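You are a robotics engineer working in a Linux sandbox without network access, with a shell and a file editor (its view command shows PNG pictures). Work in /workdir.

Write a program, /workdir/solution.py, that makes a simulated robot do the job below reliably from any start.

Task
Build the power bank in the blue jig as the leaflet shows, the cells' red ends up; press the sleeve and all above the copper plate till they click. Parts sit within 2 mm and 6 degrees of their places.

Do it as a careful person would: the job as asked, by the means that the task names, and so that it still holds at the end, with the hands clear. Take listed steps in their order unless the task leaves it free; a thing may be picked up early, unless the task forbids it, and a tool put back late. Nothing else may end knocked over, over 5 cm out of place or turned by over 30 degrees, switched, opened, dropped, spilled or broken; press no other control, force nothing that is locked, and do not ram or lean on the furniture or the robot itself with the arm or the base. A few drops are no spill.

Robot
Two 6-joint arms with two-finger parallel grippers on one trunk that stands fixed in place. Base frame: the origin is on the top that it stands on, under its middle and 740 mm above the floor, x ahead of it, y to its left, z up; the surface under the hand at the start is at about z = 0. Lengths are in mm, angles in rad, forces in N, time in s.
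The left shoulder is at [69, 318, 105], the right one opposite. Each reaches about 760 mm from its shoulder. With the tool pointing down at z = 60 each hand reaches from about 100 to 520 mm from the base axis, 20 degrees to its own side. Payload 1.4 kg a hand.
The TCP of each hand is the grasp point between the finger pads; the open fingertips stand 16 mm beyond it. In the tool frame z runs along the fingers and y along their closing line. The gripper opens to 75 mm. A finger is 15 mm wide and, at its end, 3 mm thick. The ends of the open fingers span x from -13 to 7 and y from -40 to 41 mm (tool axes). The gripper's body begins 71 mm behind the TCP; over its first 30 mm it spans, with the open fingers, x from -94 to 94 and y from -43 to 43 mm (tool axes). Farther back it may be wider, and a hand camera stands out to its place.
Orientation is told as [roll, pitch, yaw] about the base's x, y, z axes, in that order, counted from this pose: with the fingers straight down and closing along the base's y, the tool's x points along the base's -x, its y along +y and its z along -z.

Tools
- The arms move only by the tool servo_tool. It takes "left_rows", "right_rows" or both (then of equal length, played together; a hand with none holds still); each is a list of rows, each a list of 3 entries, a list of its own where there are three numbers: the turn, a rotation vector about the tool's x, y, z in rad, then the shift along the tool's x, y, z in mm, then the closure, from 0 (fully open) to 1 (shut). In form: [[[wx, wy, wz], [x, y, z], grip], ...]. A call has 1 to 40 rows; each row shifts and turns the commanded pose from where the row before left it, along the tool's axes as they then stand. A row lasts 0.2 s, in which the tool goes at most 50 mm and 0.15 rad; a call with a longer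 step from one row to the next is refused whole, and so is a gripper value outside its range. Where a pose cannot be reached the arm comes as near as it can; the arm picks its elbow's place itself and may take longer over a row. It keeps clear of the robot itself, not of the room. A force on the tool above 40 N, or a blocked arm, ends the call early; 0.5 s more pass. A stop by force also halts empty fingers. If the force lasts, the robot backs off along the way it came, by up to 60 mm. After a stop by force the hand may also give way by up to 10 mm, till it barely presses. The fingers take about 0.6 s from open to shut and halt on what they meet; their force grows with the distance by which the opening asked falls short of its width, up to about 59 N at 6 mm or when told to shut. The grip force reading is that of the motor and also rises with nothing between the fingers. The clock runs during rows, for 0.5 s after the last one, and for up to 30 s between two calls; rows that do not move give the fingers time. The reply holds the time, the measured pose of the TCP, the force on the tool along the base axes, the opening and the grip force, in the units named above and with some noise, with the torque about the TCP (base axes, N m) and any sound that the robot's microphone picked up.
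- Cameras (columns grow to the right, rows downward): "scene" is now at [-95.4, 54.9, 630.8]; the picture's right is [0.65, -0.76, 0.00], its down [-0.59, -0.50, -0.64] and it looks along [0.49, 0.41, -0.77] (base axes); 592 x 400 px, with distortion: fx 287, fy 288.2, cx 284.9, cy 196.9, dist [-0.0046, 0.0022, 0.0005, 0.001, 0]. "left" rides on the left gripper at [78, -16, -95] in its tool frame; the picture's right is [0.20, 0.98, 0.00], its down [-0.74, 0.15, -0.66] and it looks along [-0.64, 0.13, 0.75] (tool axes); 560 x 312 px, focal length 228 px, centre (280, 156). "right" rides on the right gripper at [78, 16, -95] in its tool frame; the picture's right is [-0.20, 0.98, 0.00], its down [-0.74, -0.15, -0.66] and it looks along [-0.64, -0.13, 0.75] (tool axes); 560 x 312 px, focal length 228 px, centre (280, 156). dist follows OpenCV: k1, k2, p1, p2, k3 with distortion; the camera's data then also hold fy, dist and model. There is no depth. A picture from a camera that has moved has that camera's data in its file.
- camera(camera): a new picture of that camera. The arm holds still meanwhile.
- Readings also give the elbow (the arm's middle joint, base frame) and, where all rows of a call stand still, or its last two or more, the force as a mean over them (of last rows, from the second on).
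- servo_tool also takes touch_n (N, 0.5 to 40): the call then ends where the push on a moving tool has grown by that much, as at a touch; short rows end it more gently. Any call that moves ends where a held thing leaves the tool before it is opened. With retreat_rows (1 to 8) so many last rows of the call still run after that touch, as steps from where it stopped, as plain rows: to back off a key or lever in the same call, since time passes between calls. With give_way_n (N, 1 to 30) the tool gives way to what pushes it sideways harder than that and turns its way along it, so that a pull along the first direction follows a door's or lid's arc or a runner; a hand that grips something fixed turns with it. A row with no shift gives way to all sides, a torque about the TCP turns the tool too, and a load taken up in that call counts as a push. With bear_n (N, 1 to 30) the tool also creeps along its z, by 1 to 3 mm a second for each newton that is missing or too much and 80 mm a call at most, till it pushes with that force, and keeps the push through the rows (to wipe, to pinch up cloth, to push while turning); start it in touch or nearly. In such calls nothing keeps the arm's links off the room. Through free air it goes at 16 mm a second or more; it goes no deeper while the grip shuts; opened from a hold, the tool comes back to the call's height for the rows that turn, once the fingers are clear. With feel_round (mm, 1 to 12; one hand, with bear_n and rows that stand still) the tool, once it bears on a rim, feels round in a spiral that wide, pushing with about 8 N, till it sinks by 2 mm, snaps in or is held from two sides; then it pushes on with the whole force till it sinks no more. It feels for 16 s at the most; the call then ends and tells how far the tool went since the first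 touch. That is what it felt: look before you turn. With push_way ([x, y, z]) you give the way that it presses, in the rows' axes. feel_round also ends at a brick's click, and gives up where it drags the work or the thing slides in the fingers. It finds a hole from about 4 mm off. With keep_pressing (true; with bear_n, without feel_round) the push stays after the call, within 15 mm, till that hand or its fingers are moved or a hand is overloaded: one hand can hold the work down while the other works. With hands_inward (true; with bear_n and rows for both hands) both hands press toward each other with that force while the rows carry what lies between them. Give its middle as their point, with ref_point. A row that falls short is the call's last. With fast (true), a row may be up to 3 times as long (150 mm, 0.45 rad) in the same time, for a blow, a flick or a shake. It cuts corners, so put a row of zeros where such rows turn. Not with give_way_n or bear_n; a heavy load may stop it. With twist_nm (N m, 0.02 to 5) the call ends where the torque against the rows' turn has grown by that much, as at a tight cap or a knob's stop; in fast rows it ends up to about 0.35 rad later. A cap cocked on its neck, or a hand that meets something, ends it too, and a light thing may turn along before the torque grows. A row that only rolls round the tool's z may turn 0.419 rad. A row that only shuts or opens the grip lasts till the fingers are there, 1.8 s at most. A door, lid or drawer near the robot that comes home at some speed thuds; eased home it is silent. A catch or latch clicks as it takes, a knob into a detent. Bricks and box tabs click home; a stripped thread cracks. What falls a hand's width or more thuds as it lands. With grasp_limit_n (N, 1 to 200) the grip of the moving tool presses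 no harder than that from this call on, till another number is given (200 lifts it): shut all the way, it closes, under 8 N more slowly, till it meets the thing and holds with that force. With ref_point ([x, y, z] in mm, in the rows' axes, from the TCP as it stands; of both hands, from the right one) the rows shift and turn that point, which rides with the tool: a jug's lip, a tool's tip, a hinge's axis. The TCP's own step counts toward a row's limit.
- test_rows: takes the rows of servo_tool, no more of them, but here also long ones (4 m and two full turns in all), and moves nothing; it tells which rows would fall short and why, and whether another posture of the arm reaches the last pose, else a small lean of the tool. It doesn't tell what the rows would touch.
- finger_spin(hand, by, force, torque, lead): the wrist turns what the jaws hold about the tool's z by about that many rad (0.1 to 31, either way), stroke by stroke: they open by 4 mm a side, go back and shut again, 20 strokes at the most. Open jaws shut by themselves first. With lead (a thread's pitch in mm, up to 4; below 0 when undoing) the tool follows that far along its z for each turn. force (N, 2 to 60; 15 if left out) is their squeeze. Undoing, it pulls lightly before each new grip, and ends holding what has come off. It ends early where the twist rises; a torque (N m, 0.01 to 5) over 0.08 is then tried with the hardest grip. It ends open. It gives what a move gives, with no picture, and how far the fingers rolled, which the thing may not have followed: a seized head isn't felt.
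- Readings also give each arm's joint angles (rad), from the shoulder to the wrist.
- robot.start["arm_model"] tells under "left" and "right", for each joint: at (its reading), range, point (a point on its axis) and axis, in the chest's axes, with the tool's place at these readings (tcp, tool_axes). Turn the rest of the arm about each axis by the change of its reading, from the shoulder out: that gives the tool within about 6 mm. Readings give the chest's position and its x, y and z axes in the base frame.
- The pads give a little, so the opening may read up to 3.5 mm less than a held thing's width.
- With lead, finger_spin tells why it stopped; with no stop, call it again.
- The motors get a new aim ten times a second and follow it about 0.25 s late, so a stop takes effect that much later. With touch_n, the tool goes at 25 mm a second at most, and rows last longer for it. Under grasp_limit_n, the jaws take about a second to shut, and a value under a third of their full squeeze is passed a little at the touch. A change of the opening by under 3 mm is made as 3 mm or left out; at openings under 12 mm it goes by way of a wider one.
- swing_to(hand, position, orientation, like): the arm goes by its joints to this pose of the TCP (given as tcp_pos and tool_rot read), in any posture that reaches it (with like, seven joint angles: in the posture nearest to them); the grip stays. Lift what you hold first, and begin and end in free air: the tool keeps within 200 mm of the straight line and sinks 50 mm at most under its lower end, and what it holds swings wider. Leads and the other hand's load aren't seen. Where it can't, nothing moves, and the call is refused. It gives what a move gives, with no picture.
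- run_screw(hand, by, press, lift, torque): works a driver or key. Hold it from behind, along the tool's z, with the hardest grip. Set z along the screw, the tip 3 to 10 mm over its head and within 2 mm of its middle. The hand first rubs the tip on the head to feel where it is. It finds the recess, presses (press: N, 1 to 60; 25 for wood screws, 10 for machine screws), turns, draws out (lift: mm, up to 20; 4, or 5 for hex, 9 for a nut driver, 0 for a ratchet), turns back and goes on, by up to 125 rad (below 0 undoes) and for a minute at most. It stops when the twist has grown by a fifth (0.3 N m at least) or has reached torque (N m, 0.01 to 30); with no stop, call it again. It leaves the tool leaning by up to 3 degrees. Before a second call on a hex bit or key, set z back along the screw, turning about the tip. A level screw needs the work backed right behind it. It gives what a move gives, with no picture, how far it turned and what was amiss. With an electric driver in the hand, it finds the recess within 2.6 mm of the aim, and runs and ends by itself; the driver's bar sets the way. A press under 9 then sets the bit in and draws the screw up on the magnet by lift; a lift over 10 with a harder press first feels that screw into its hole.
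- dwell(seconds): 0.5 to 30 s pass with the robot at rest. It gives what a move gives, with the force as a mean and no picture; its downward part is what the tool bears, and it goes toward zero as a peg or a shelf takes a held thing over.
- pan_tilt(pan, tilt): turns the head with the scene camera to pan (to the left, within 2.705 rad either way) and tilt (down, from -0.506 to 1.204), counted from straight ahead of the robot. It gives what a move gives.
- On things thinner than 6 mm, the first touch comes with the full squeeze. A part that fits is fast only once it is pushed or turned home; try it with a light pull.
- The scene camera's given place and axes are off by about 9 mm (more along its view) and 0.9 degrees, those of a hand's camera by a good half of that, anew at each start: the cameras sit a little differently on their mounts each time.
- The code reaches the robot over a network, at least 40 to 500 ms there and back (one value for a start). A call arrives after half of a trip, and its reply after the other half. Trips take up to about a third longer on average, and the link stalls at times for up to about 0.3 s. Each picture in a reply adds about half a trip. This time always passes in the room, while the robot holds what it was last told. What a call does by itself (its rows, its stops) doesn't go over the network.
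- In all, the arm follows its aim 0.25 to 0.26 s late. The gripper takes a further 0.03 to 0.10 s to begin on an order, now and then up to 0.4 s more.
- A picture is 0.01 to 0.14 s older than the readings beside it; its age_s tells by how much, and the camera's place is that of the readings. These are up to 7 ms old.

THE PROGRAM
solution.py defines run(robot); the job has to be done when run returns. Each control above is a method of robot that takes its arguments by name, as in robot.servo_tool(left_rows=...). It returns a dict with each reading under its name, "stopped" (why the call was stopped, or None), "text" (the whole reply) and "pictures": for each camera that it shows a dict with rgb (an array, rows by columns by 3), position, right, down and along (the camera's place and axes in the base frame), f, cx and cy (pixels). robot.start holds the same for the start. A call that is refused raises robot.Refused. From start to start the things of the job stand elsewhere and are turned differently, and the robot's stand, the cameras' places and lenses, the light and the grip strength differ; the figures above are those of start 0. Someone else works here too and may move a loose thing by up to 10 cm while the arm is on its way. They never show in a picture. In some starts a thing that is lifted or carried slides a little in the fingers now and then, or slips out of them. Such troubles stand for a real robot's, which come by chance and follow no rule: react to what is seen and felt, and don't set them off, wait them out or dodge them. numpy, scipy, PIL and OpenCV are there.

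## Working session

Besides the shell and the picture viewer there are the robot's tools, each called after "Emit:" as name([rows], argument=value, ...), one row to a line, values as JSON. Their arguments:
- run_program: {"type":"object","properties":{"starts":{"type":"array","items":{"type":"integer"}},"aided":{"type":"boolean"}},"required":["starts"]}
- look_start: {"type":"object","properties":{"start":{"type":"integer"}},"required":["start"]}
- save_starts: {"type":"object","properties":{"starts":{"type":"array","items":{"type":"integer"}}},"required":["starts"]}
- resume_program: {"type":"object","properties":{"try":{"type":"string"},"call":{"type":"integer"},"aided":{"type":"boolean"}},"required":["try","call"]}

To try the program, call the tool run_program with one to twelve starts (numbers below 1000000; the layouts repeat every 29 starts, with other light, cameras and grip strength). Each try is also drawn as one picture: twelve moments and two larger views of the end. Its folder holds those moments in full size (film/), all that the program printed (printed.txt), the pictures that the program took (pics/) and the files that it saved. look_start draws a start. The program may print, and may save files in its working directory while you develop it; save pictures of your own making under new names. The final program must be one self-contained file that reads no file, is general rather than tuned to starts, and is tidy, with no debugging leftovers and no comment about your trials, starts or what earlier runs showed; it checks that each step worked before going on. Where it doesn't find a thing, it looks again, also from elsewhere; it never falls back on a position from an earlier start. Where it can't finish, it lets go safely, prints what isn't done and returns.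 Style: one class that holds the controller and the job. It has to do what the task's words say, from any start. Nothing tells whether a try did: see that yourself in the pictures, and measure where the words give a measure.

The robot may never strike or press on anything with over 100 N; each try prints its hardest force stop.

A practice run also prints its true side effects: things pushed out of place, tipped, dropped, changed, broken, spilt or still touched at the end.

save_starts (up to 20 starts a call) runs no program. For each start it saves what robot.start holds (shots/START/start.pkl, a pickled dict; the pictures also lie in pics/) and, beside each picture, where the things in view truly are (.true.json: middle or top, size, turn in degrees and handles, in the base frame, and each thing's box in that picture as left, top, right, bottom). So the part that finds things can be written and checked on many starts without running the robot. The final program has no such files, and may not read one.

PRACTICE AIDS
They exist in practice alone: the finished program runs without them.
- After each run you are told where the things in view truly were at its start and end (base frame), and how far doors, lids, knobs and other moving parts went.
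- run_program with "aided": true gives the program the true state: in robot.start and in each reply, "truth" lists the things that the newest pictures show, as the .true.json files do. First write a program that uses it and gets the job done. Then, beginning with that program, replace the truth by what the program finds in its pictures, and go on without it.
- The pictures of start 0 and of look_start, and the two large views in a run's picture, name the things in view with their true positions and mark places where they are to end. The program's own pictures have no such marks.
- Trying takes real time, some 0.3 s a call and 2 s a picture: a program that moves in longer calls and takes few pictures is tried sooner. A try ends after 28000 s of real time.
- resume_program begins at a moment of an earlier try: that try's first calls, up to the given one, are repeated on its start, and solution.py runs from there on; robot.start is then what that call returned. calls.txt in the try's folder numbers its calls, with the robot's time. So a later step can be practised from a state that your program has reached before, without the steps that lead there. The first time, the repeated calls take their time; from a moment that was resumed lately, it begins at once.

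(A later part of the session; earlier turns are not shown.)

```bash
cd /workdir && cat src/40_survey.py
```

```text
    # ------------------------------------------------------------------ things

    def add(self, name, place, loft=0.3, wobble=0.0, built=False, free=100.0):
        """Enters a thing, with the doubt in its height, tilt and place. Records compare by their number."""
        self.count += 1
        self.things.append(Record(number=self.count, name=name, pose=place, level=place[2, 3], loft=loft,
                                  wobble=wobble, free=free, proof=1.0, built=built, slot=None, looks=0))
        return self.things[-1]

    def middle(self, thing):
        return carry(thing.pose, Z * self.models[thing.name].top / 2)

    def around(self, thing=None):
        """The other things, as shapes that may hide one."""
        posts = [("post", pose(place)) for place in [np.zeros(3)] + [arm.base for arm in self.arms.values()]]
        return posts + [(other.name, other.pose)
                        for other in self.things if other is not thing and other.name not in ("tray", "foot")]

    def missing(self):
        """The names of the parts of which too few are known for sure."""
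        names = [thing.name for thing in self.things if thing.proof >= SURE]
        return [name for name in PARTS if names.count(name) < (len(HOLES) if name == "cell" else 1)]

    def loose(self, name=None):
        return [thing for thing in self.things if not thing.built and name in (None, thing.name)]

    def tall(self):
        """The names of the loose parts that could be in the hand's way wherever someone puts them."""
        return [thing.name for thing in self.loose() if self.models[thing.name].top > 20]

    def look(self, arm):
        """A new view from a hand's camera."""
        view = self.view_of(arm.name, self.robot.camera(camera=arm.name)["pictures"][arm.name])
        view.joints = self.joints_for(arm, view.told @ inverse(arm.mount))
        view.opening = arm.opening + 1.6 * bool(arm.held)
        arm.joints = view.joints
        self.place_view(view)
        self.mask_fingers(view)
        return view

    def shows(self, view, point, limit=360):
        pixel, ray = self.project(view, point), point - view.pose[:3, 3]
        inside = (pixel > -15).all() and (pixel < np.array(view.free.shape[::-1]) + 15).all()
        return inside and norm(ray) < limit and ray @ view.pose[:3, 2] > 40

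    def sight(self, view, thing, least=3.0):
        """Looks for a known thing in a view, as far round its place as that is in doubt."""
        parts, doubt = [(thing.name, np.eye(4))], self.doubt_in(view, thing)
        reach = 2.5 * np.sqrt(np.diag(doubt)[3:].max())
        others = self.before(view, parts, thing.pose, self.around(thing), reach)
        first, widths = thing.pose, (2, 1, 0.6)
        if max(reach, least) > 3:
            swing = 0 if self.models[thing.name].radius < 15 else min(2.5 * doubt[2, 2] ** 0.5, 0.25)
            doubt = doubt + spread(0, least / 2, least / 2, 0)
            first = self.locate(view, parts, first, doubt, np.clip(reach, least, 70), swing, others).pose
            widths = (3, 2, 1, 0.6) if reach > 20 else widths
        found = self.grade(view, parts, self.fit(view, parts, thing.pose, doubt, others, first, widths), others)
        nearness = np.clip((400 - norm(self.middle(thing) - view.pose[:3, 3])) / 170, 0, 1)
        surplus = max(found.quality - self.models[thing.name].fair, -0.2)
        found.proof = surplus * nearness * np.clip(2 * found.share - 0.7, 0, 1)
        return found

    def review(self, view, things):
        """Sights things in a view; what it confirms gains proof and serves the calibration."""
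        for thing in things:
            if self.shows(view, self.middle(thing)):
                found = self.sight(view, thing, 20 if thing.name == "foot" else 3)
                self.say("  sight", thing.name, thing.number, found.score, found.fill, found.quality, found.share, gap(thing.pose, found.pose)[2:] * [57, 1, 1, 1])
                thing.proof = min(thing.proof + found.proof * (not thing.built), 1.0)
                if (found.share > 0.4 or found.count > 60) and found.quality > self.models[thing.name].fair + 0.03:
                    self.note(view, thing, found)
                elif found.share > 0.5 and not thing.built:
                    view.denied.append(thing)
                if thing.proof < 0 and self.models[thing.name].radius > 30:
                    self.forget(thing)
                elif thing.proof < 0:
                    self.things.remove(thing)
        if view.seen:
            self.calibrate()
            self.place_view(view)

    def cover(self, view, mask, points, margin=2):
        """Blanks the hull of some points in a mask of the view."""
        points = points[(points - view.pose[:3, 3]) @ view.pose[:3, 2] > 15]
        if len(points) > 2:
            hull = cv2.convexHull(np.int32(np.rint(self.project(view, points))))
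            cv2.fillConvexPoly(mask, hull, 0)
            cv2.polylines(mask, [hull], True, 0, 2 * margin)

    def unexplained(self, view, name, colour):
        """A mask of where in a view a patch of a colour may tell of another part of one kind."""
        mask, corners = view.free.copy(), np.array(list(itertools.product((-1, 1), repeat=3)))
        for place, half, _ in self.fixtures(self.arms[view.camera]) if colour in NEUTRAL else ():
            if max(half) < 400:
                edges = np.linspace(corners * (1, 1, -1), corners, 8).reshape(-1, 3)
                self.cover(view, mask, carry(place, edges * half * (0.85, 0.85, 1)), 0)
        for thing in self.things:
            model = self.models[thing.name]
            rival = thing.name != name and model.radius * model.top < 300 and not thing.built
            solid = thing.name not in BEARERS or thing.name == "foot" and colour == "black"
            if solid and thing.proof >= SURE and not rival and thing not in view.denied:
                self.cover(view, mask, carry(thing.pose, model.skin))
        return mask

    def blobs(self, view, colour, mask, least=6):
        """The pixels of each patch of a colour, the largest first."""
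        patches = np.uint8(self.colour_map(view, colour) > 0.6) & mask
        if colour == "grey":
            patches = cv2.morphologyEx(patches, cv2.MORPH_OPEN, np.ones((7, 7)))
        count, labels, stats, _ = cv2.connectedComponentsWithStats(patches)
        large = sorted((k for k in range(1, count) if stats[k, 4] >= least), key=lambda k: -stats[k, 4])
        return [np.argwhere(labels == k)[:, ::-1] for k in large[:40]]

    def tipped(self, name, point, yaw, tilt=np.pi / 2):
        """The pose of a round part that rests with its middle over a point and its top tilted toward a yaw."""
        model = self.models[name]
        height = (model.half[0] - 1) * np.sin(tilt) + model.top / 2 * abs(np.cos(tilt))
        return flat(*point, yaw) @ pose(Z * height, turn(Y * tilt)) @ pose(-Z * model.top / 2)

    def guesses(self, view, name, blob, height):
        """The poses that a patch suggests for a part, each with how far to search in yaw."""
        part = PARTS[name]
        spot = self.unproject(view, blob.mean(0), part.level + height)[:2]
        points = np.array([self.unproject(view, pixel, part.level + min(height, 9))[:2]
                           for pixel in blob[::len(blob) // 60 + 1]])
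        axis, centre = np.linalg.eigh(np.cov(points.T))[1][:, 1], (*points.mean(0), 0)
        yaw = np.arctan2(axis[1], axis[0])
        if part.turns:
            yaw -= np.pi / 2 * (name == "port cover")
            swing = np.pi / 2 if height > 15 else 0.35
            return [(flat(*spot, part.level, yaw + k * np.pi), swing) for k in range(3 - part.turns)]
        standing = [flat(*spot)] + [self.swapped(name, flat(*spot))] * (name in self.dropped and name in MARKS)
        return [(place, 0) for place in standing + (self.fallen(name, centre, yaw) if height < 40 else [])]

    def fallen(self, name, point, yaw):
        """The ways in which a round part may lie or lean over a point."""
        places = [self.tipped(name, point, yaw + k * np.pi / 5) for k in range(0, 10, 5 if name == "cell" else 1)]
        return places + [self.tipped(name, point, k * np.pi / 3, 0.6) for k in range(6 * (name == "indicator"))]

    def on_table(self, point, eye=None):
        """Whether a point is on the job's part of the table and, seen from an eye, not behind a leaflet."""
        line = np.linspace(np.r_[point[:2], 5], eye, 12) if eye is not None else np.r_[point[:2], 5][None]
        return (-60 < point[0] < self.jig.pose[0, 3] + 340 and -400 < point[1] - self.jig.pose[1, 3] < 560
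                and self.measure(self.boxes(self.walls), line).min() > -8)

    def discover(self, view, name):
        """Looks for more parts of one kind in the unexplained parts of a view."""
        part, model = PARTS[name], self.models[name]
        for colour, height, size in part.cues:
            mask = self.unexplained(view, name, colour)
            for blob in self.blobs(view, colour, mask):
                spot = self.unproject(view, blob.mean(0), part.level + height)
                ray = spot - view.pose[:3, 3]
                extent = np.sqrt(len(blob) * (unit(ray) @ view.pose[:3, 2]) ** 3) * norm(ray) / view.f
                if (not (0.5 < extent / size < 1.7 and norm(ray) < 330 and self.on_table(spot, view.pose[:3, 3]))
                        or self.lookup(mask, blob).mean() < 0.5):
                    continue
                self.try_out(view, name, self.guesses(view, name, blob, height),
                             4 if model.radius < 15 else 10 + height / 3, mask)

    def best_fits(self, view, name, guesses, reach):
        """The fits of the most promising guesses at a part, the best first."""
        parts, (loft, wobble) = [(name, np.eye(4))], self.unrest(name)
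        others = self.before(view, parts, guesses[0][0], self.around(), 40)
        others = [other for other in others if other[0] != name or norm(gap(other[1], guesses[0][0])[3:]) > 12]
        offers = [offer for place, swing in guesses
                  for offer in self.search(view, parts, place, reach, swing, others)[:3 if swing else 1]]
        fits = [self.grade(view, parts,
                           self.fit(view, parts, place, spread(wobble + 0.3, 20, 10, loft + 0.7), others), others)
                for score, place in sorted(offers, key=lambda offer: -offer[0])[:4] if score > 0.15]
        return sorted((found for found in fits if found.share > 0.6), key=lambda found: -found.quality)

    def small(self, name):
        return self.models[name].radius < 15 and name != "cell"

    def unrest(self, name):
        """By how many mm and degrees a loose part may be off its level and off the plumb."""
        return (4.0, 4.0) if self.small(name) else (1.0 if PARTS[name].level else 0.3, 0.0)

    def try_out(self, view, name, guesses, reach, mask):
        """Fits the most promising guesses at a part and claims the best of them."""
        model, fits = self.models[name], self.best_fits(view, name, guesses, reach)
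        self.say("  guess", name, [(round(float(f.quality), 2), f.pose[:3, 3].round(), float(f.pose[2, 2].round(1))) for f in fits[:2]])
        for found in fits[:3]:
            unsure = name in MARKS and self.upended(found) or name == "cell" and self.lying(found)
            if unsure and self.wrong_end([view], name, found.pose):
                found.pose = self.swapped(name, found.pose)
            if found.quality > max(model.fair + 0.05, 0.8 * fits[0].quality) and self.claim(name, found.pose):
                self.cover(view, mask, carry(found.pose, model.skin))

    def rested(self, name, place, level):
        """The pose on a level support that is nearest to a fitted one."""
        tilt = np.arccos(np.clip(place[2, 2], -1, 1))
        if tilt > 2.5:
            return self.swapped(name, self.rested(name, self.swapped(name, place), level))
        if tilt < (0.42 if name == "indicator" else 0.9):
            return flat(*place[:2, 3], level, yaw_of(place) * (self.models[name].radius > 15))
        middle = carry(place, Z * self.models[name].top / 2)
        return self.tipped(name, (*middle[:2], level), np.arctan2(place[1, 2], place[0, 2]),
                           tilt if tilt < 0.9 else np.pi / 2)

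    def weigh(self, thing):
        """A thing's fits in all kept views that show it, and the proof that they add up to."""
        fits = [(view, self.sight(view, thing)) for view in self.views if self.shows(view, self.middle(thing))]
        return fits, sum(found.proof for _, found in fits)

    def clash(self, first, second):
        """Whether two things would take up the same room."""
        small, large = sorted((first, second), key=lambda thing: self.models[thing.name].radius)
        if (large.name == "tray" and small.name != "tray"
                or large.name in BEARERS and self.models[small.name].radius < 15):
            return False
        model = self.models[large.name]
        beyond = (np.abs(carry(inverse(large.pose), self.middle(small)) - Z * model.top / 2)
                  - np.r_[model.half, model.top / 2 + 10])
        return beyond.max() < 0.4 * min(self.models[small.name].half)

    def unlikely(self, thing):
        """Whether a part is where its like has proved false, or belongs on the tray and is far from it."""
        def near(others, distance):
            return [norm(self.middle(other) - self.middle(thing)) < distance for other in others]

        kept = PARTS[thing.name].level and thing.name not in self.dropped
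        return (sum(near([other for other in self.suspects if other.name == thing.name], 12)) > 1
                or kept and not all(near([other for other in self.things if other.name == "tray"], 240)))

    def claim(self, name, place):
        """Enters a newly fitted part, unless the kept views deny it or favour another in its room."""
        known = self.things
        thing = self.add(name, self.rested(name, place, PARTS[name].level), *self.unrest(name))
        rivals = [other for other in known[:-1] if self.clash(thing, other)]
        self.things = rest = [other for other in known[:-1] if other not in rivals]
        fits, proof = self.weigh(thing)
        if (proof < 0.03 or self.unlikely(thing)
                or any(other.built or self.weigh(other)[1] > proof - 0.02 for other in rivals)):
            self.things = known[:-1]
            return False
        self.things, thing.proof = rest + [thing], min(proof, 1.0)
        for other in rivals:
            other.proof = -1
        for view, found in fits:
            if found.proof > 0:
                self.note(view, thing, found)
        self.calibrate(1)
        self.say("  NEW", name, thing.number, proof, self.middle(thing), thing.pose[2, 2], [(o.name, o.number) for o in rivals])
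        return True

    def scan(self, view, but=None):
        """Takes from a view all that it tells of the arm's errors and of the things on the table, but for one."""
< truncated lines 250-258 >
... in self.views:
            self.place_view(kept)
            kept.maps = {key: value for key, value in kept.maps.items() if key == "edges"}
        for first, second in itertools.combinations(self.things, 2):
            if (first.name == second.name and min(first.proof, second.proof) >= 0
                    and not second.built and self.clash(first, second)):
                weaker = min(first, second, key=lambda thing: thing.proof + thing.built)
                weaker.proof = -1
                self.things.remove(weaker)

    # ------------------------------------------------------------------ survey

    def find_jig(self, views):
        """The best fit of the jig in some views."""
        fits = []
        for view in views:
            for blob in self.blobs(view, "blue", view.free, 250)[:6]:
                place = self.unproject(view, blob.mean(0), 10)
                if 100 < place[0] < 450:
                    fits.append(self.locate(view, [("jig", np.eye(4))], flat(*place[:2], 0, -np.pi / 2),
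                                            spread(1, 10, 20, 8), 25, 0.2))
        best = max(fits, key=lambda found: found.score * found.share, default=None)
        if best is None or best.score < 0.25:
            return None
        return self.add("jig", flat(*best.pose[:2, 3], 0, yaw_of(best.pose)), 0.1, built=True)

    def find_walls(self, views, margin):
        """Boxes for the wall at the table's left end and for the leaflets that lean at its back."""
        x, y = self.jig.pose[:2, 3]
        ahead, across = np.arange(x + 170, x + 400, 2.0), np.arange(y - 1000, y + 800, 4.0)
        grid = np.dstack([*np.meshgrid(ahead, across, indexing="ij"), np.zeros((len(ahead), len(across)))])
        maps = {colour: np.max([cv2.remap(self.colour_map(view, colour),
                                          np.float32(self.project(view, grid)), None, cv2.INTER_LINEAR)
                                for view in views], 0) > 0.5 for colour in ("paper", "wood")}
        wall = max(across[maps["wood"].mean(0) > 0.3].max(initial=0), y + 450)
        boxes = [(pose((0, wall - margin + 490, 0)), (2000, 500, 2000), 0)]
        paper = cv2.morphologyEx(np.uint8(maps["paper"] & (across < wall - 30)), cv2.MORPH_OPEN, np.ones((2, 2)))
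        sheets = cv2.morphologyEx(paper, cv2.MORPH_CLOSE, np.ones((9, 9)))
        count, labels, stats, _ = cv2.connectedComponentsWithStats(sheets)
        for label in np.flatnonzero((stats[:, 2] > 40) & (stats[:, 1] + stats[:, 3] == len(ahead))
                                    & (np.arange(count) > 0)):
            hull = cv2.convexHull(np.argwhere(labels == label)[:, ::-1])
            sheet = cv2.fillConvexPoly(np.zeros_like(paper), hull, 1) > 0
            foot = np.where(sheet.any(0), ahead[sheet.argmax(0)], np.inf)
            front = foot < np.percentile(foot[sheet.any(0)], 25) + 14
            slope, offset = np.polyfit(across[front], foot[front], 1)
            low, high = across[front][[0, -1]]
            low, high = (low, max(high, low + LEAFLET_WIDTH)) if high > y else (min(low, high - LEAFLET_WIDTH), high)
            place = (flat(offset + slope * (low + high) / 2, (low + high) / 2, 0, -slope)
                     @ pose(axes=turn(Y * LEAFLET_LEAN)))
            boxes.append((place @ pose((60 - margin, 0, 190)), (60, (high - low) / 2 + margin + 15, 200), 0))
        return boxes

    def viewpoint(self, arm, target, distance):
        """A random posture, or None, from which the camera has a point in front of the fingers."""
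        outward = unit((target - arm.base) * (1, 1, 0))
        spot = carry(self.mount_of(arm), unit(np.array([0, -0.28, 1])) * distance)
        yaw, lean, roll = self.chance.uniform((-1.7, -0.3, -0.25), (1.7, 0.8, 0.25))
        axes = (turn(np.cross(outward, Z) * lean) @ turn(outward * roll)
                @ turn(Z * (np.arctan2(*outward[1::-1]) + yaw)) @ DOWN)
        return self.reach(arm, pose(target - axes @ spot, axes), 0.08)

    def sight_fingers(self, view):
        """Measures where a hand's camera sits, by the fingers in its view."""
        free, view.free = view.free, np.ones_like(view.free)
        parts, doubt = [("fingers", np.eye(4))], spread(0.8, 0.8, 6, 6)
        fits = [self.fit(view, parts, view.tool, doubt, first=first, widths=(3, 2, 1, 0.6))
                for _, first in self.search(view, parts, view.tool, 14, 0, axes=view.pose[:3, :3])]
        found, view.free = max(fits, key=lambda found: found.score), free
        if found.score > 0.5:
            self.note(view, None, found)

    def study(self, arm):
        """Calibrates an arm on pictures of the jig and of its own fingers, which it returns."""
        views, target = [], self.jig.pose[:3, 3]
        for distance in (330, 270, 230, 200, 200):
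            boxes, margin = self.obstacles(arm), min(self.slop(arm), 45) + 22
            postures = []
            for extra in np.repeat(np.arange(0, 200, 20), 60):
                joints = self.viewpoint(arm, target, distance + extra)
                if joints is not None and self.room(arm, joints, boxes, CRUISE - 19) > margin:
                    postures.append(joints)
                    if len(postures) == (25 if views else 1):
                        break
            postures.sort(key=lambda joints: -min([norm((joints - view.joints) * (2, 1, 1, 1, 2, 0.6))
                                                   for view in views] + [9]))
            if any(self.travel(arm, joints) for joints in postures[:4]):
                views.append(self.look(arm))
                self.learn(views[-1])
        arm.last, arm.studied = views[-1], True
        return views

    def learn(self, view):
        """Improves an arm's calibration by a view of the jig."""
        self.sight_fingers(view)
        found = self.sight(view, self.jig)
        if found.quality > 0.27 and found.share > 0.4:
            self.note(view, self.jig, found)
        self.calibrate(3)

    def rescan(self, view):
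        """Scans a view that was taken before its arm was calibrated."""
        self.place_view(view)
        self.mask_fingers(view)
        view.seen[:] = [seen for seen in view.seen if not seen.thing]
        self.sightings = [sighting for sighting in self.sightings if sighting.seen]
        self.scan(view)

    def coverage(self, view, points, exact=False):
        """How well a view shows each point of the table, from 0 to 1; exactly, with what hides them."""
        rays = points - view.pose[:3, 3]
        pixels = self.project(view, points)
        shown = ((pixels > 12) & (pixels < np.array(view.free.shape[::-1]) - 12)).all(1)
        shown &= self.lookup(view.free, pixels) > 0
        shown &= (-rays[:, 2] > 0.5 * norm(rays)) & (rays @ view.pose[:3, 2] > 50)
        for name, place in self.around() if exact else ():
            if self.models[name].radius > 30 and self.models[name].top > 20:
                chosen = shown & (norm(points[:, :2] - place[:2, 3]) > 20)
                shown[chosen] = ~self.hides(name, place, view.pose[:3, 3], points[chosen])
        return shown * np.clip((360 - norm(rays)) / 130, 0, 1)

    def preview(self, arm, joints):
        """What is known beforehand of the view at some readings."""
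        place = self.tool_at(arm, joints) @ self.mount_of(arm)
        return Record(pose=place, f=arm.last.f, centre=arm.last.centre, free=arm.last.free)

    def go_round(self, arm, thing, usual):
        """Takes the camera where it sees an end of a lying thing, or another side than at the usual readings."""
        middle, boxes, offers = self.middle(thing), self.obstacles(arm), []
        known = unit(self.preview(arm, usual).pose[:3, 3] - middle)
        for distance in self.chance.uniform(175, 240, 300):
            joints = self.viewpoint(arm, middle, distance)
            if joints is not None:
                view = self.preview(arm, joints)
                ray = unit(view.pose[:3, 3] - middle)
                worth = min(abs(ray @ thing.pose[:3, 2]), 0.7) if self.lying(thing) else min(norm(ray - known), 0.55)
                worth *= self.coverage(view, middle[None], True)[0]
                offers.append((worth - 0.04 * norm(joints - usual) - distance / 1000, joints))
        offers.sort(key=lambda offer: -offer[0])
        free = (joints for _, joints in offers if self.room(arm, joints, boxes, CRUISE - 27) > 25)
        return any(self.travel(arm, joints) for joints in itertools.islice(free, 3))

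    def best_views(self, arm, points, interest):
        """The postures of an arm that show most of what is of interest, each with its worth."""
        boxes, offers = self.obstacles(arm), []
        for target in points[self.chance.choice(len(points), 300, p=interest / interest.sum())]:
            joints = self.viewpoint(arm, target, self.chance.uniform(170, 280))
            if joints is not None:
                view = self.preview(arm, joints)
                offers.append((self.coverage(view, points) @ interest, joints, view))
        offers.sort(key=lambda offer: -offer[0])
        free = (offer for offer in offers if self.room(arm, offer[1], boxes, CRUISE - 28) > 28)
        return [(self.coverage(view, points, True) @ interest, arm, joints)
                for _, joints, view in itertools.islice(free, 6)]

    def use(self, arm):
        """Parks the other arm."""
        for other in self.arms.values():
            if other is not arm:
                self.park(other)
        self.busy = arm

    def first_interest(self):
        """What each point of the table is worth a look while nothing is known of it."""
        return np.exp(-norm(self.table - self.jig.pose[:3, 3] - (40, 40, 10)) / 400)

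    def explore(self, names, limit=40):
        """Looks at the least known parts of the table until no part of these names is missing.

        Once all of it has been seen the search begins anew, since things may have been moved meanwhile."""
        for _ in range(limit):
            if not set(names) & set(self.missing()):
                break
            doubtful = [thing for thing in self.loose() if thing.proof < SURE and thing.name in self.missing()]
            points = np.vstack([self.table] + [self.middle(thing) + Z * self.models[thing.name].top / 4
                                               for thing in doubtful])
            interest = np.r_[self.interest, [(20 + 200 * thing.proof) * 0.5 ** thing.looks
                                             for thing in doubtful]] + 1e-6
            offers = [offer for arm in self.arms.values() for offer in self.best_views(arm, points, interest)]
            for _, arm, joints in sorted(offers, key=lambda offer: -offer[0] * (1.5 if offer[1] is self.busy else 1)):
                self.use(arm)
                if self.travel(arm, joints):
                    break
            view = self.look(self.busy)
            self.say("explore", self.busy.name, self.interest.sum(), self.missing(), [(t.name, round(float(t.proof), 2)) for t in doubtful])
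            for thing in doubtful:
                thing.looks += self.coverage(view, self.middle(thing)[None])[0]
            self.scan(view)
            if max((worth for worth, _, _ in offers), default=0) < 1:
                self.say("ANEW")
                self.views, self.interest = [view], np.maximum(self.interest, self.first_interest())
        return not set(names) & set(self.missing())

    def anchor(self, scenes, margin):
        """Gives the scene camera's views their poses by the large known things, and finds the walls anew."""
        parts = [(thing.name, inverse(self.jig.pose) @ thing.pose)
                 for thing in self.things if self.models[thing.name].radius > 30]
        for view in scenes:
            found = self.locate(view, parts, self.jig.pose, spread(1, 1, 12, 10), 30, 0.0)
            found = self.fit(view, parts, self.jig.pose, spread(1, 1, 12, 10), first=found.pose)
            self.say("anchor", found.score, gap(self.jig.pose, found.pose) * [57, 57, 57, 1, 1, 1])
            if found.score > 0.25:
                view.pose = self.jig.pose @ inverse(found.pose) @ view.pose
        self.walls = self.find_walls(scenes, margin)

    def find_furniture(self, scenes):
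        """Enters the rack and the trays, which low fingers could meet; the next job's tray is kept clear of."""
        for name, offset in (("rack", (-185, 15)), ("next tray", (415, 30))):
            fits = [self.locate(view, [(name, np.eye(4))], self.jig.pose @ flat(*offset),
                                spread(0.3, 20, 50, 0.5), 80, 0.4, self.around())
                    for view in scenes]
            found = max(fits, key=lambda found: found.score * found.share)
            self.say(name, found.score, found.quality, found.pose[:3, 3])
            if found.score > 0.33 and name == "rack":
                self.add(name, self.rested(name, found.pose, 0), built=True)
            elif found.score > 0.33:
                place = self.rested(name, found.pose, 0)
                self.walls += [(raised(place, 4), (75, 110, 4), 0), (raised(place, 12), (60, 100, 12), 0)]
        for plate in self.loose("copper plate")[:1]:
            yaw = wrap(yaw_of(plate.pose) + np.pi / 2, np.pi) - np.pi / 2
            self.add("tray", flat(*plate.pose[:2, 3], 0, yaw) @ flat(35, 0), built=True)

    def survey(self):
        """Finds the jig, calibrates both arms and finds all parts; False if there is no jig."""
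        for arm in self.arms.values():
            self.park(arm)
        scenes = []
        for pans in ((0.55, -0.45), (0.1, 1.0, -0.9)):
            for pan in pans if not self.jig else ():
                self.robot.pan_tilt(pan=pan, tilt=0.95)
                scenes.append(self.view_of("scene", self.robot.camera(camera="scene")["pictures"]["scene"]))
            self.jig = self.jig or self.find_jig(scenes)
        if not self.jig:
            return False
        x, y = self.jig.pose[:2, 3]
        self.stack, self.walls = [self.jig], self.find_walls(scenes, 25)
        self.table = np.array([(a, b, 10) for a in np.arange(-15, x + 300, 15)
                               for b in np.arange(y - 370, y + 520, 15) if self.on_table((a, b))], float)
        self.interest = self.first_interest()
        views = []
        for arm in sorted(self.arms.values(), key=lambda arm: -norm(arm.base - self.jig.pose[:3, 3])):
            self.use(arm)
            views += self.study(arm)
        for arm in self.arms.values():
            self.add("foot", pose(arm.base), 0.5, built=True, free=0.01)
        for view in views[::-1]:
            self.rescan(view)
        self.anchor(scenes, 8)
        self.explore(PARTS)
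        self.anchor(scenes, 3)
        self.find_furniture(scenes)
        for thing in filter(self.unlikely, self.loose()):
            self.forget(thing, 0)
            self.explore([thing.name], 10)
        self.say([(t.name, self.middle(t).round().tolist(), round(float(t.proof), 2)) for t in self.things])
        return True
```

```bash
cd /workdir && cat src/50_hands.py | sed -n 1,330p
```

```text
    # ------------------------------------------------------------------ picking

    def over(self, arm, tool, height=0.0):
        """The readings that have the hand over a pose, with all of it above a height and every loose thing; or None."""
        joints = self.reach(arm, tool, 0.0)
        return None if joints is None else self.climb(arm, joints, max(height, CRUISE + 6))[-1]

    def hover(self, arm, tool, height=0.0):
        joints = self.over(arm, tool, height)
        return joints is not None and self.travel(arm, joints)

    def sink(self, arm, tool):
        """Takes the tool down to a pose, along the way on which it would climb from there."""
        joints = self.reach(arm, tool, 0.0)
        if joints is None:
            return False
        path = self.climb(arm, joints, self.lowest(arm, arm.goal) - 6)
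        return self.follow(arm, self.line(arm.goal, path[-1])[1:-1:3] + path[::-1])

    def rise(self, arm, height=CRUISE + 6):
        """Lifts the hand straight up, gently at first, till it is above a height."""
        path = self.climb(arm, arm.joints, height)
        return len(path) < 2 or self.follow(arm, [path[0] * (1 - k) + path[1] * k for k in (0.2, 0.5)] + path[1:])

    def height_over(self, arm, tool):
        return self.tool_at(arm, arm.joints)[2, 3] - tool[2, 3]

    def land(self, arm, tool, tolerance):
        """Brings the tool down on a pose, again from above if it comes to rest too far off; whether it got there."""
        lead = np.zeros(3)
        for attempt in range(5):
            if attempt:
                self.glide(arm, pose(lead + Z * 5) @ tool, 4)
            moved = self.glide(arm, pose(lead) @ tool, 4)
            miss = gap(tool, self.tool_at(arm, arm.joints))[3:]
            self.say("  land", miss)
            if not moved or miss[2] > 5 or (np.abs(miss @ tool[:3, :3]) < tolerance).all():
                break
            lead = np.clip(lead - 0.4 * miss, -1.5, 1.5)
        return miss[2] < 4.5 and norm(miss[:2]) < 4

    def level_of(self, name, place):
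        """The height of the level on which a part in this pose would rest."""
        middle = Z * self.models[name].top / 2
        return carry(place, middle)[2] - carry(self.rested(name, place, 0), middle)[2]

    def floor_at(self, name, point):
        """The least level on which a part can rest with its middle over a point."""
        return (self.support(np.array([point]))[0] if self.small(name) else 0) - 1

    def settled(self, view, name, place):
        """A fitted pose, moved along its line of sight till it rests: on the table unless it is clearly higher."""
        own, middle = self.level_of(name, place), carry(place, Z * self.models[name].top / 2)
        believed = own > (5 if self.pinched else 2.2) or not self.small(name) and own > -3.5
        level = own if believed else np.clip(own, -1.0, 1.5)
        ray = middle - view.pose[:3, 3]
        if self.small(name):
            level = max(level, self.floor_at(name, middle + ray * (level - own) / ray[2]))
        return pose(ray * (level - own) / ray[2]) @ raised(self.rested(name, place, 0), own)

    def support(self, points):
        """The height of the table, or of what may bear a small part, under each point."""
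        heights = np.zeros(len(points))
        for thing in self.things:
            if thing.name in BEARERS:
                model = self.models[thing.name]
                own = self.height_at(model, model.heights, carry(inverse(thing.pose), points))
                heights = np.maximum(heights, (own > 0) * (own + thing.pose[2, 3]))
        return heights

    def room_under(self, arm, tool):
        """How far the bare hand can sink from a pose before it meets the table or what may bear a small part."""
        joints = self.reach(arm, tool, 0.0)
        if joints is None:
            return np.inf
        balls = self.balls_of(arm, joints, arm.opening)
        return (balls[:, 2] - balls[:, 3] - self.support(balls[:, :3])).min()

    def ground(self, arm, views, thing, place, tool):
        """The pose of a part too small for a picture to tell its distance, by feeling for what it rests on."""
        name, drop, above = thing.name, self.room_under(arm, tool), self.lifted(arm, tool, 9)
        if (drop > 14 or above is None or self.reach(arm, raised(tool, -drop - 3), 0.0) is None
                or not self.glide(arm, above, 7)):
            return place
        error = self.touch(arm, raised(tool, -drop), 0) + 0.3
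        self.relax(arm)
        self.say("  ground", drop, error, self.level_of(name, place))
        if not -4.2 < error < 5.5:
            return place
        found, half = self.agree(views, thing, place), Z * self.models[name].top / 2
        floors = error + np.r_[0, self.support(carry(place, [half]))] - self.level_of(name, found.pose)
        rise, slope = floors[np.abs(floors).argmin()], np.r_[np.cross(found.pose[:3, :3] @ half, Z), Z]
        moved = nudge(found.pose, found.doubt @ slope * rise / (slope @ found.doubt @ slope + 0.8 ** 2))
        grounded = raised(self.rested(name, moved, 0), self.level_of(name, found.pose) + rise)
        self.say("  grounded", rise, gap(place, grounded) * [57, 57, 57, 1, 1, 1])
        return grounded

    def agree(self, views, thing, place):
        """The pose near a given one that best explains several views of a part, with its mean quality."""
        parts, doubt, qualities = [(thing.name, np.eye(4))], spread(2, 15, 3, 2), []
        for view in views + views[:1]:
            others = self.before(view, parts, place, self.around(thing), 10)
            found = self.grade(view, parts, self.fit(view, parts, place, doubt, others), others)
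            place, doubt = found.pose, found.doubt + spread(0.2, 1, 0.7, 0.5)
            qualities.append(found.quality)
        return Record(name=thing.name, pose=place, doubt=found.doubt, quality=np.mean(qualities[-len(views):]))

    def put_right(self, thing, place):
        self.forget(thing, 0)
        self.add(thing.name, place, *self.unrest(thing.name))

    def stands_so(self, views, thing):
        """Whether views from two sides bear out how a round part rests; its record is put right in any case."""
        name, axis, point = thing.name, thing.pose[:3, 2], self.middle(thing) * (1, 1, 0)
        places = [thing.pose, flat(*point)] + [self.swapped(name, flat(*point))] * (name in MARKS)
        guesses = [(place, 0) for place in places + self.fallen(name, point, np.arctan2(axis[1], axis[0]))]
        known, self.things = self.things, [other for other in self.things if other is not thing]
        places = [self.settled(view, name, found.pose) for view in views
                  for found in self.best_fits(view, name, guesses, 12)]
        fits = [self.agree(views, thing, place) for place in [thing.pose] + places]
        self.things = known
        for found in fits:
            if found.pose[:3, 2] @ axis < -0.5:
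                found.pose = self.swapped(name, found.pose)
        favour = 0.03 if views[1:] else 0.15
        best = max(fits, key=lambda found: found.quality + favour * (found.pose[:3, 2] @ axis > 0.93))
        self.say("  stands", [(round(float(r.quality), 2), round(float(r.pose[:3, 2] @ axis), 1)) for r in fits])
        if best.quality < self.models[name].fair:
            thing.proof = 0
            return True
        if name in MARKS and self.wrong_end(views, name, best.pose):
            best.pose = self.swapped(name, best.pose)
        if best.pose[:3, 2] @ axis > 0.93:
            thing.pose = pose(self.middle(best) - self.middle(thing)) @ thing.pose
            return True
        self.say("  RIVAL")
        self.put_right(thing, self.settled(views[-1], name, best.pose))
        return False

    def faces_so(self, view, thing):
        """Whether a view bears out which way round a keyed part stands; if not, its record is put right."""
        place, parts, about = self.sight(view, thing).pose, [(thing.name, np.eye(4))], flat(0, 0, 0, np.pi)
        own, other = (self.fit(view, parts, way, spread(0.5, 1, 1, 1)).score for way in (place, place @ about))
        self.say("  faces", own, other)
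        if other > own + 0.04:
            self.put_right(thing, thing.pose @ about)
        return thing in self.things

    def spot(self, view, thing):
        """The resting pose of a loose part as a view shows it; None, and the part is forgotten, if it is gone."""
        found, name = self.sight(view, thing), thing.name
        self.say("  spot", name, found.quality, found.share, gap(thing.pose, found.pose) * [57, 57, 57, 1, 1, 1])
        self.show(view, [found], "spot " + name)
        if found.quality > self.models[name].fair or found.score > (0.28 if self.small(name) else 0.55):
            return self.settled(view, name, found.pose)
        if found.share < 0.3 and thing.proof > 0:
            return self.at_rest(thing)
        self.say("  GONE", name)
        return self.suspect(thing) if found.share < 0.3 else self.forget(thing)

    def at_rest(self, thing):
        return self.rested(thing.name, thing.pose, self.level_of(thing.name, thing.pose))

    def forget(self, thing, worth=1.0):
        """Drops a part that is not where it was, and makes the table round that place worth a look."""
        if thing in self.things:
            self.things.remove(thing)
        thing.proof, self.views = -1, []
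        self.interest += worth * np.exp(-(norm(self.table[:, :2] - thing.pose[:2, 3]) / 110) ** 2)

    def suspect(self, thing):
        """Drops a part that could not be taken; where that has happened twice, its like is no longer believed in."""
        self.suspects.append(thing)
        self.forget(thing)

    def approach(self, plan):
        """Brings the open fingers round a part, by pictures from above and from close by; its pose, or None."""
        arm, grasp, thing = plan.arm, plan.grasp, plan.thing
        spin, tool = inverse(self.at_rest(thing)) @ plan.pick.place, plan.pick.place @ grasp.tool
        self.use(arm)
        self.set_fingers(arm, plan.pick.opening)
        restless = not PARTS[thing.name].turns and (thing.name != "cell" or self.lying(thing))
        over = self.over(arm, tool)
        views = [self.look(arm)] if over is not None and restless and self.go_round(arm, thing, over) else []
        if not self.hover(arm, tool):
            self.say("  NOWAY")
            return None
        views.insert(0, self.look(arm))
        self.scan(views[0], thing if restless else None)
        for height in (22, 0):
            if thing not in self.things:
                self.say("  GONE")
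                return self.forget(thing)
            if restless:
                views = [view for view in views
                         if self.seen_edges(view, [(thing.name, np.eye(4))], thing.pose).share > 0.7] or views
            if (restless and not self.stands_so(views, thing)
                    or PARTS[thing.name].turns == 1 and not self.faces_so(views[0], thing)):
                return None
            place = self.spot(views[0], thing)
            if place is None:
                return None
            tool = place @ spin @ grasp.tool
            if (self.reach(arm, tool, 0.0) is None
                    or self.clearance(arm, tool, plan.pick.opening, self.obstacles(arm, [thing]), (3, 10, 25, 55)) < -1
                    or self.lifted(arm, tool, height) is None):
                self.say("  BLOCKED")
                return None
            if height and self.height_over(arm, tool) > 45:
                if not self.sink(arm, self.lifted(arm, tool, height)):
                    return None
                views.insert(0, self.look(arm))
        if restless:
            place = self.ground(arm, views, thing, place, tool)
            tool = place @ spin @ grasp.tool
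        elif thing.name == "cell" and all(self.wrong_end([view], "cell", place) for view in views):
            self.say("  UPENDED")
            self.put_right(thing, self.swapped("cell", place))
            return None
        tolerance = (1.5, 1.5, 0.7 if PARTS[thing.name].level else 1.2)
        return (place @ spin if self.glide(arm, raised(tool, 5 if restless else 9), 7)
                and self.land(arm, tool, tolerance) else None)

    def pick(self, plan):
        """Takes a part into the hand and lifts it; False if it is not held. What will not lift is let go."""
        arm, grasp, thing = plan.arm, plan.grasp, plan.thing
        plan.origin = self.approach(plan)
        if plan.origin is not None:
            self.set_fingers(arm, 0, grasp_limit_n=GRIP)
        if plan.origin is None or not -4.5 < arm.opening - grasp.width < 2:
            self.say("  MISSED", thing.name, arm.opening)
            self.failures.append((arm.name, plan.pick.place @ grasp.tool))
            if plan.origin is not None:
                self.dropped.add(thing.name)
                self.suspect(thing)
            self.set_fingers(arm, plan.pick.opening)
            self.rise(arm)
            return False
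        held, planned = inverse(self.tool_at(arm, arm.joints)) @ plan.origin, inverse(grasp.tool)
        arm.held = thing.name, pose(np.where(Y, planned[:3, 3], held[:3, 3]), planned[:3, :3])
        arm.taken, arm.width = arm.held[1], arm.opening
        self.things.remove(thing)
        self.views = []
        if not self.rise(arm) and self.holds(arm) and self.height_over(arm, plan.origin @ grasp.tool) < 7:
            self.say("  STUCK")
            self.let_go(arm, plan.pick.opening)
            self.suspect(thing)
            self.rise(arm)
        return self.holds(arm)

    def holds(self, arm):
        """Whether the hand still has its part; if not, the table under it is to be searched."""
        if arm.held and arm.opening < arm.width - 3:
            self.say("  LOST", arm.held[0])
            self.forget(Record(pose=self.tool_at(arm, arm.joints)))
            self.dropped.add(arm.held[0])
            arm.held = None
            self.mark("lost")
        return arm.held is not None

    def sight_load(self, view, arm):
        """Measures how the held part sits in the hand; far from how it was taken only on clear evidence."""
        name, start = arm.held[0], view.tool @ pose(TIP)
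        parts, axes = [(name, pose(-TIP) @ arm.taken)], np.kron(np.eye(2), view.tool[:3, :3])
        small = self.small(name)
        tilts = (0.5, 0.5) if small else (min(1.5, 30 / abs(PARTS[name].tip)), 8)
        narrow, wide = (axes @ np.diag(np.r_[np.radians([0.6, tilt, 0.6]), shift, 0.6, depth] ** 2) @ axes.T
                        for tilt, shift, depth in zip(tilts, (1.2, 1.2 if small else 6), (0.8, 6)))
        self.mask_fingers(view, 1)
        offers = self.search(view, parts, start, 6 if small else 12, 0.15 * (not small), axes=view.tool[:3, [2, 0, 1]])
        fits = [self.fit(view, parts, start, narrow, widths=(3, 2, 1, 0.6))]
        fits += [self.fit(view, parts, start, narrow, first=first) for _, first in offers if not small]
        found = max(fits, key=lambda fit: fit.score - norm(gap(start, fit.pose)[3:]) ** 2 / max(fit.count, 1))
        slid = max((self.fit(view, parts, start, wide, first=first) for _, first in offers),
                   key=lambda fit: fit.score, default=found)
        self.say("  load", name, found.score, found.count, gap(pose(TIP), inverse(view.tool) @ found.pose) * [57, 57, 57, 1, 1, 1], "wide", slid.score, slid.count, gap(pose(TIP), inverse(view.tool) @ slid.pose) * [57, 57, 57, 1, 1, 1])
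        if slid.score > found.score + 0.1 + 3 / max(slid.count, 1):
            self.say("  SLID")
            found, arm.taken = slid, inverse(view.tool) @ slid.pose @ parts[0][1]
        arm.held = name, inverse(view.tool) @ found.pose @ parts[0][1]

    # ------------------------------------------------------------------ pressing

    def give(self, arm):
        """By how much the commands must lead the soft joints for the load or the fingertips to press down with 1 N."""
        points, ways, tool = self.true_chain(arm, arm.joints)
        return np.cross(ways, carry(tool, arm.held[1][:3, 3] if arm.held else TIP) - points) @ -Z / STIFFNESS

    def bear(self, arm, tool, shifts, forces=LIGHT):
        """Leads the tool through some shifts from a pose while it presses straight down."""
        give, path = self.give(arm), [self.reach(arm, pose(shift) @ tool, 0.0) for shift in shifts]
        path = [joints + give * force
                for joints, force in zip(path, np.broadcast_to(forces, len(path))) if joints is not None]
        return bool(path) and self.follow(arm, path, free=False)

    def touch(self, arm, tool, height):
        """Comes down to a height over a pose and bears lightly there; the height that it sinks to, if it can."""
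        moved = self.bear(arm, tool, np.outer(height + np.array([3, 3, 1, 0, 0, 0]), Z),
                          np.array([0, 0, 0, 0.4, 1, 1]) * LIGHT)
        return self.height_over(arm, tool) if moved else np.inf

    def dab(self, arm, tool, offset):
        """Touches the rim of a seat, then its middle, picture by picture, till the load sinks in; its height."""
        rim, drift = PARTS[arm.held[0]].entry, np.zeros(3)
        levels = [self.touch(arm, pose((2, 2, 0)) @ tool, rim + 0.5)]
        while len(levels) <= DABS and np.median(levels) - 1.2 < levels[-1] < rim + 4 and self.holds(arm):
            shift = (gap(tool, self.aim(arm, offset))[3:] + self.chance.normal(0, 0.3, 3)) * (1, 1, 0)
            levels.append(self.touch(arm, pose(shift - drift) @ tool, np.median(levels) + 0.3))
            drift += 0.4 * gap(pose(shift) @ tool, self.tool_at(arm, arm.joints))[3:] * (1, 1, 0)
            self.say("    dab", shift[:2], gap(tool, self.tool_at(arm, arm.joints))[3:] - [0, 0, rim])
        return levels[-1]

    def relax(self, arm, force=0.0):
        """Lets the commands come to where the arm is, but for a force straight down."""
        return self.follow(arm, list(np.linspace(arm.goal, arm.joints + self.give(arm) * force, 3)[1:]), free=False)

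    def press(self, arm, most=np.inf):
        """Pushes straight down, harder and harder till something clicks; whether it did."""
        heard, rest = self.clicks, arm.joints
        for force in PUSHES:
            goal = arm.joints + self.give(arm) * force
            moved = self.follow(arm, [(arm.goal + goal) / 2, goal, goal], free=False)
            self.say("    press", force, gap(self.tool_at(arm, rest), self.tool_at(arm, arm.joints))[3:], self.robot.log[-1][2][arm.name + "_force"], self.clicks - heard)
            if not moved or self.clicks > heard or force >= most:
                break
        self.follow(arm, list(np.linspace(arm.goal, rest, 4)[1:]), free=False)
        return self.clicks > heard

    @staticmethod
```

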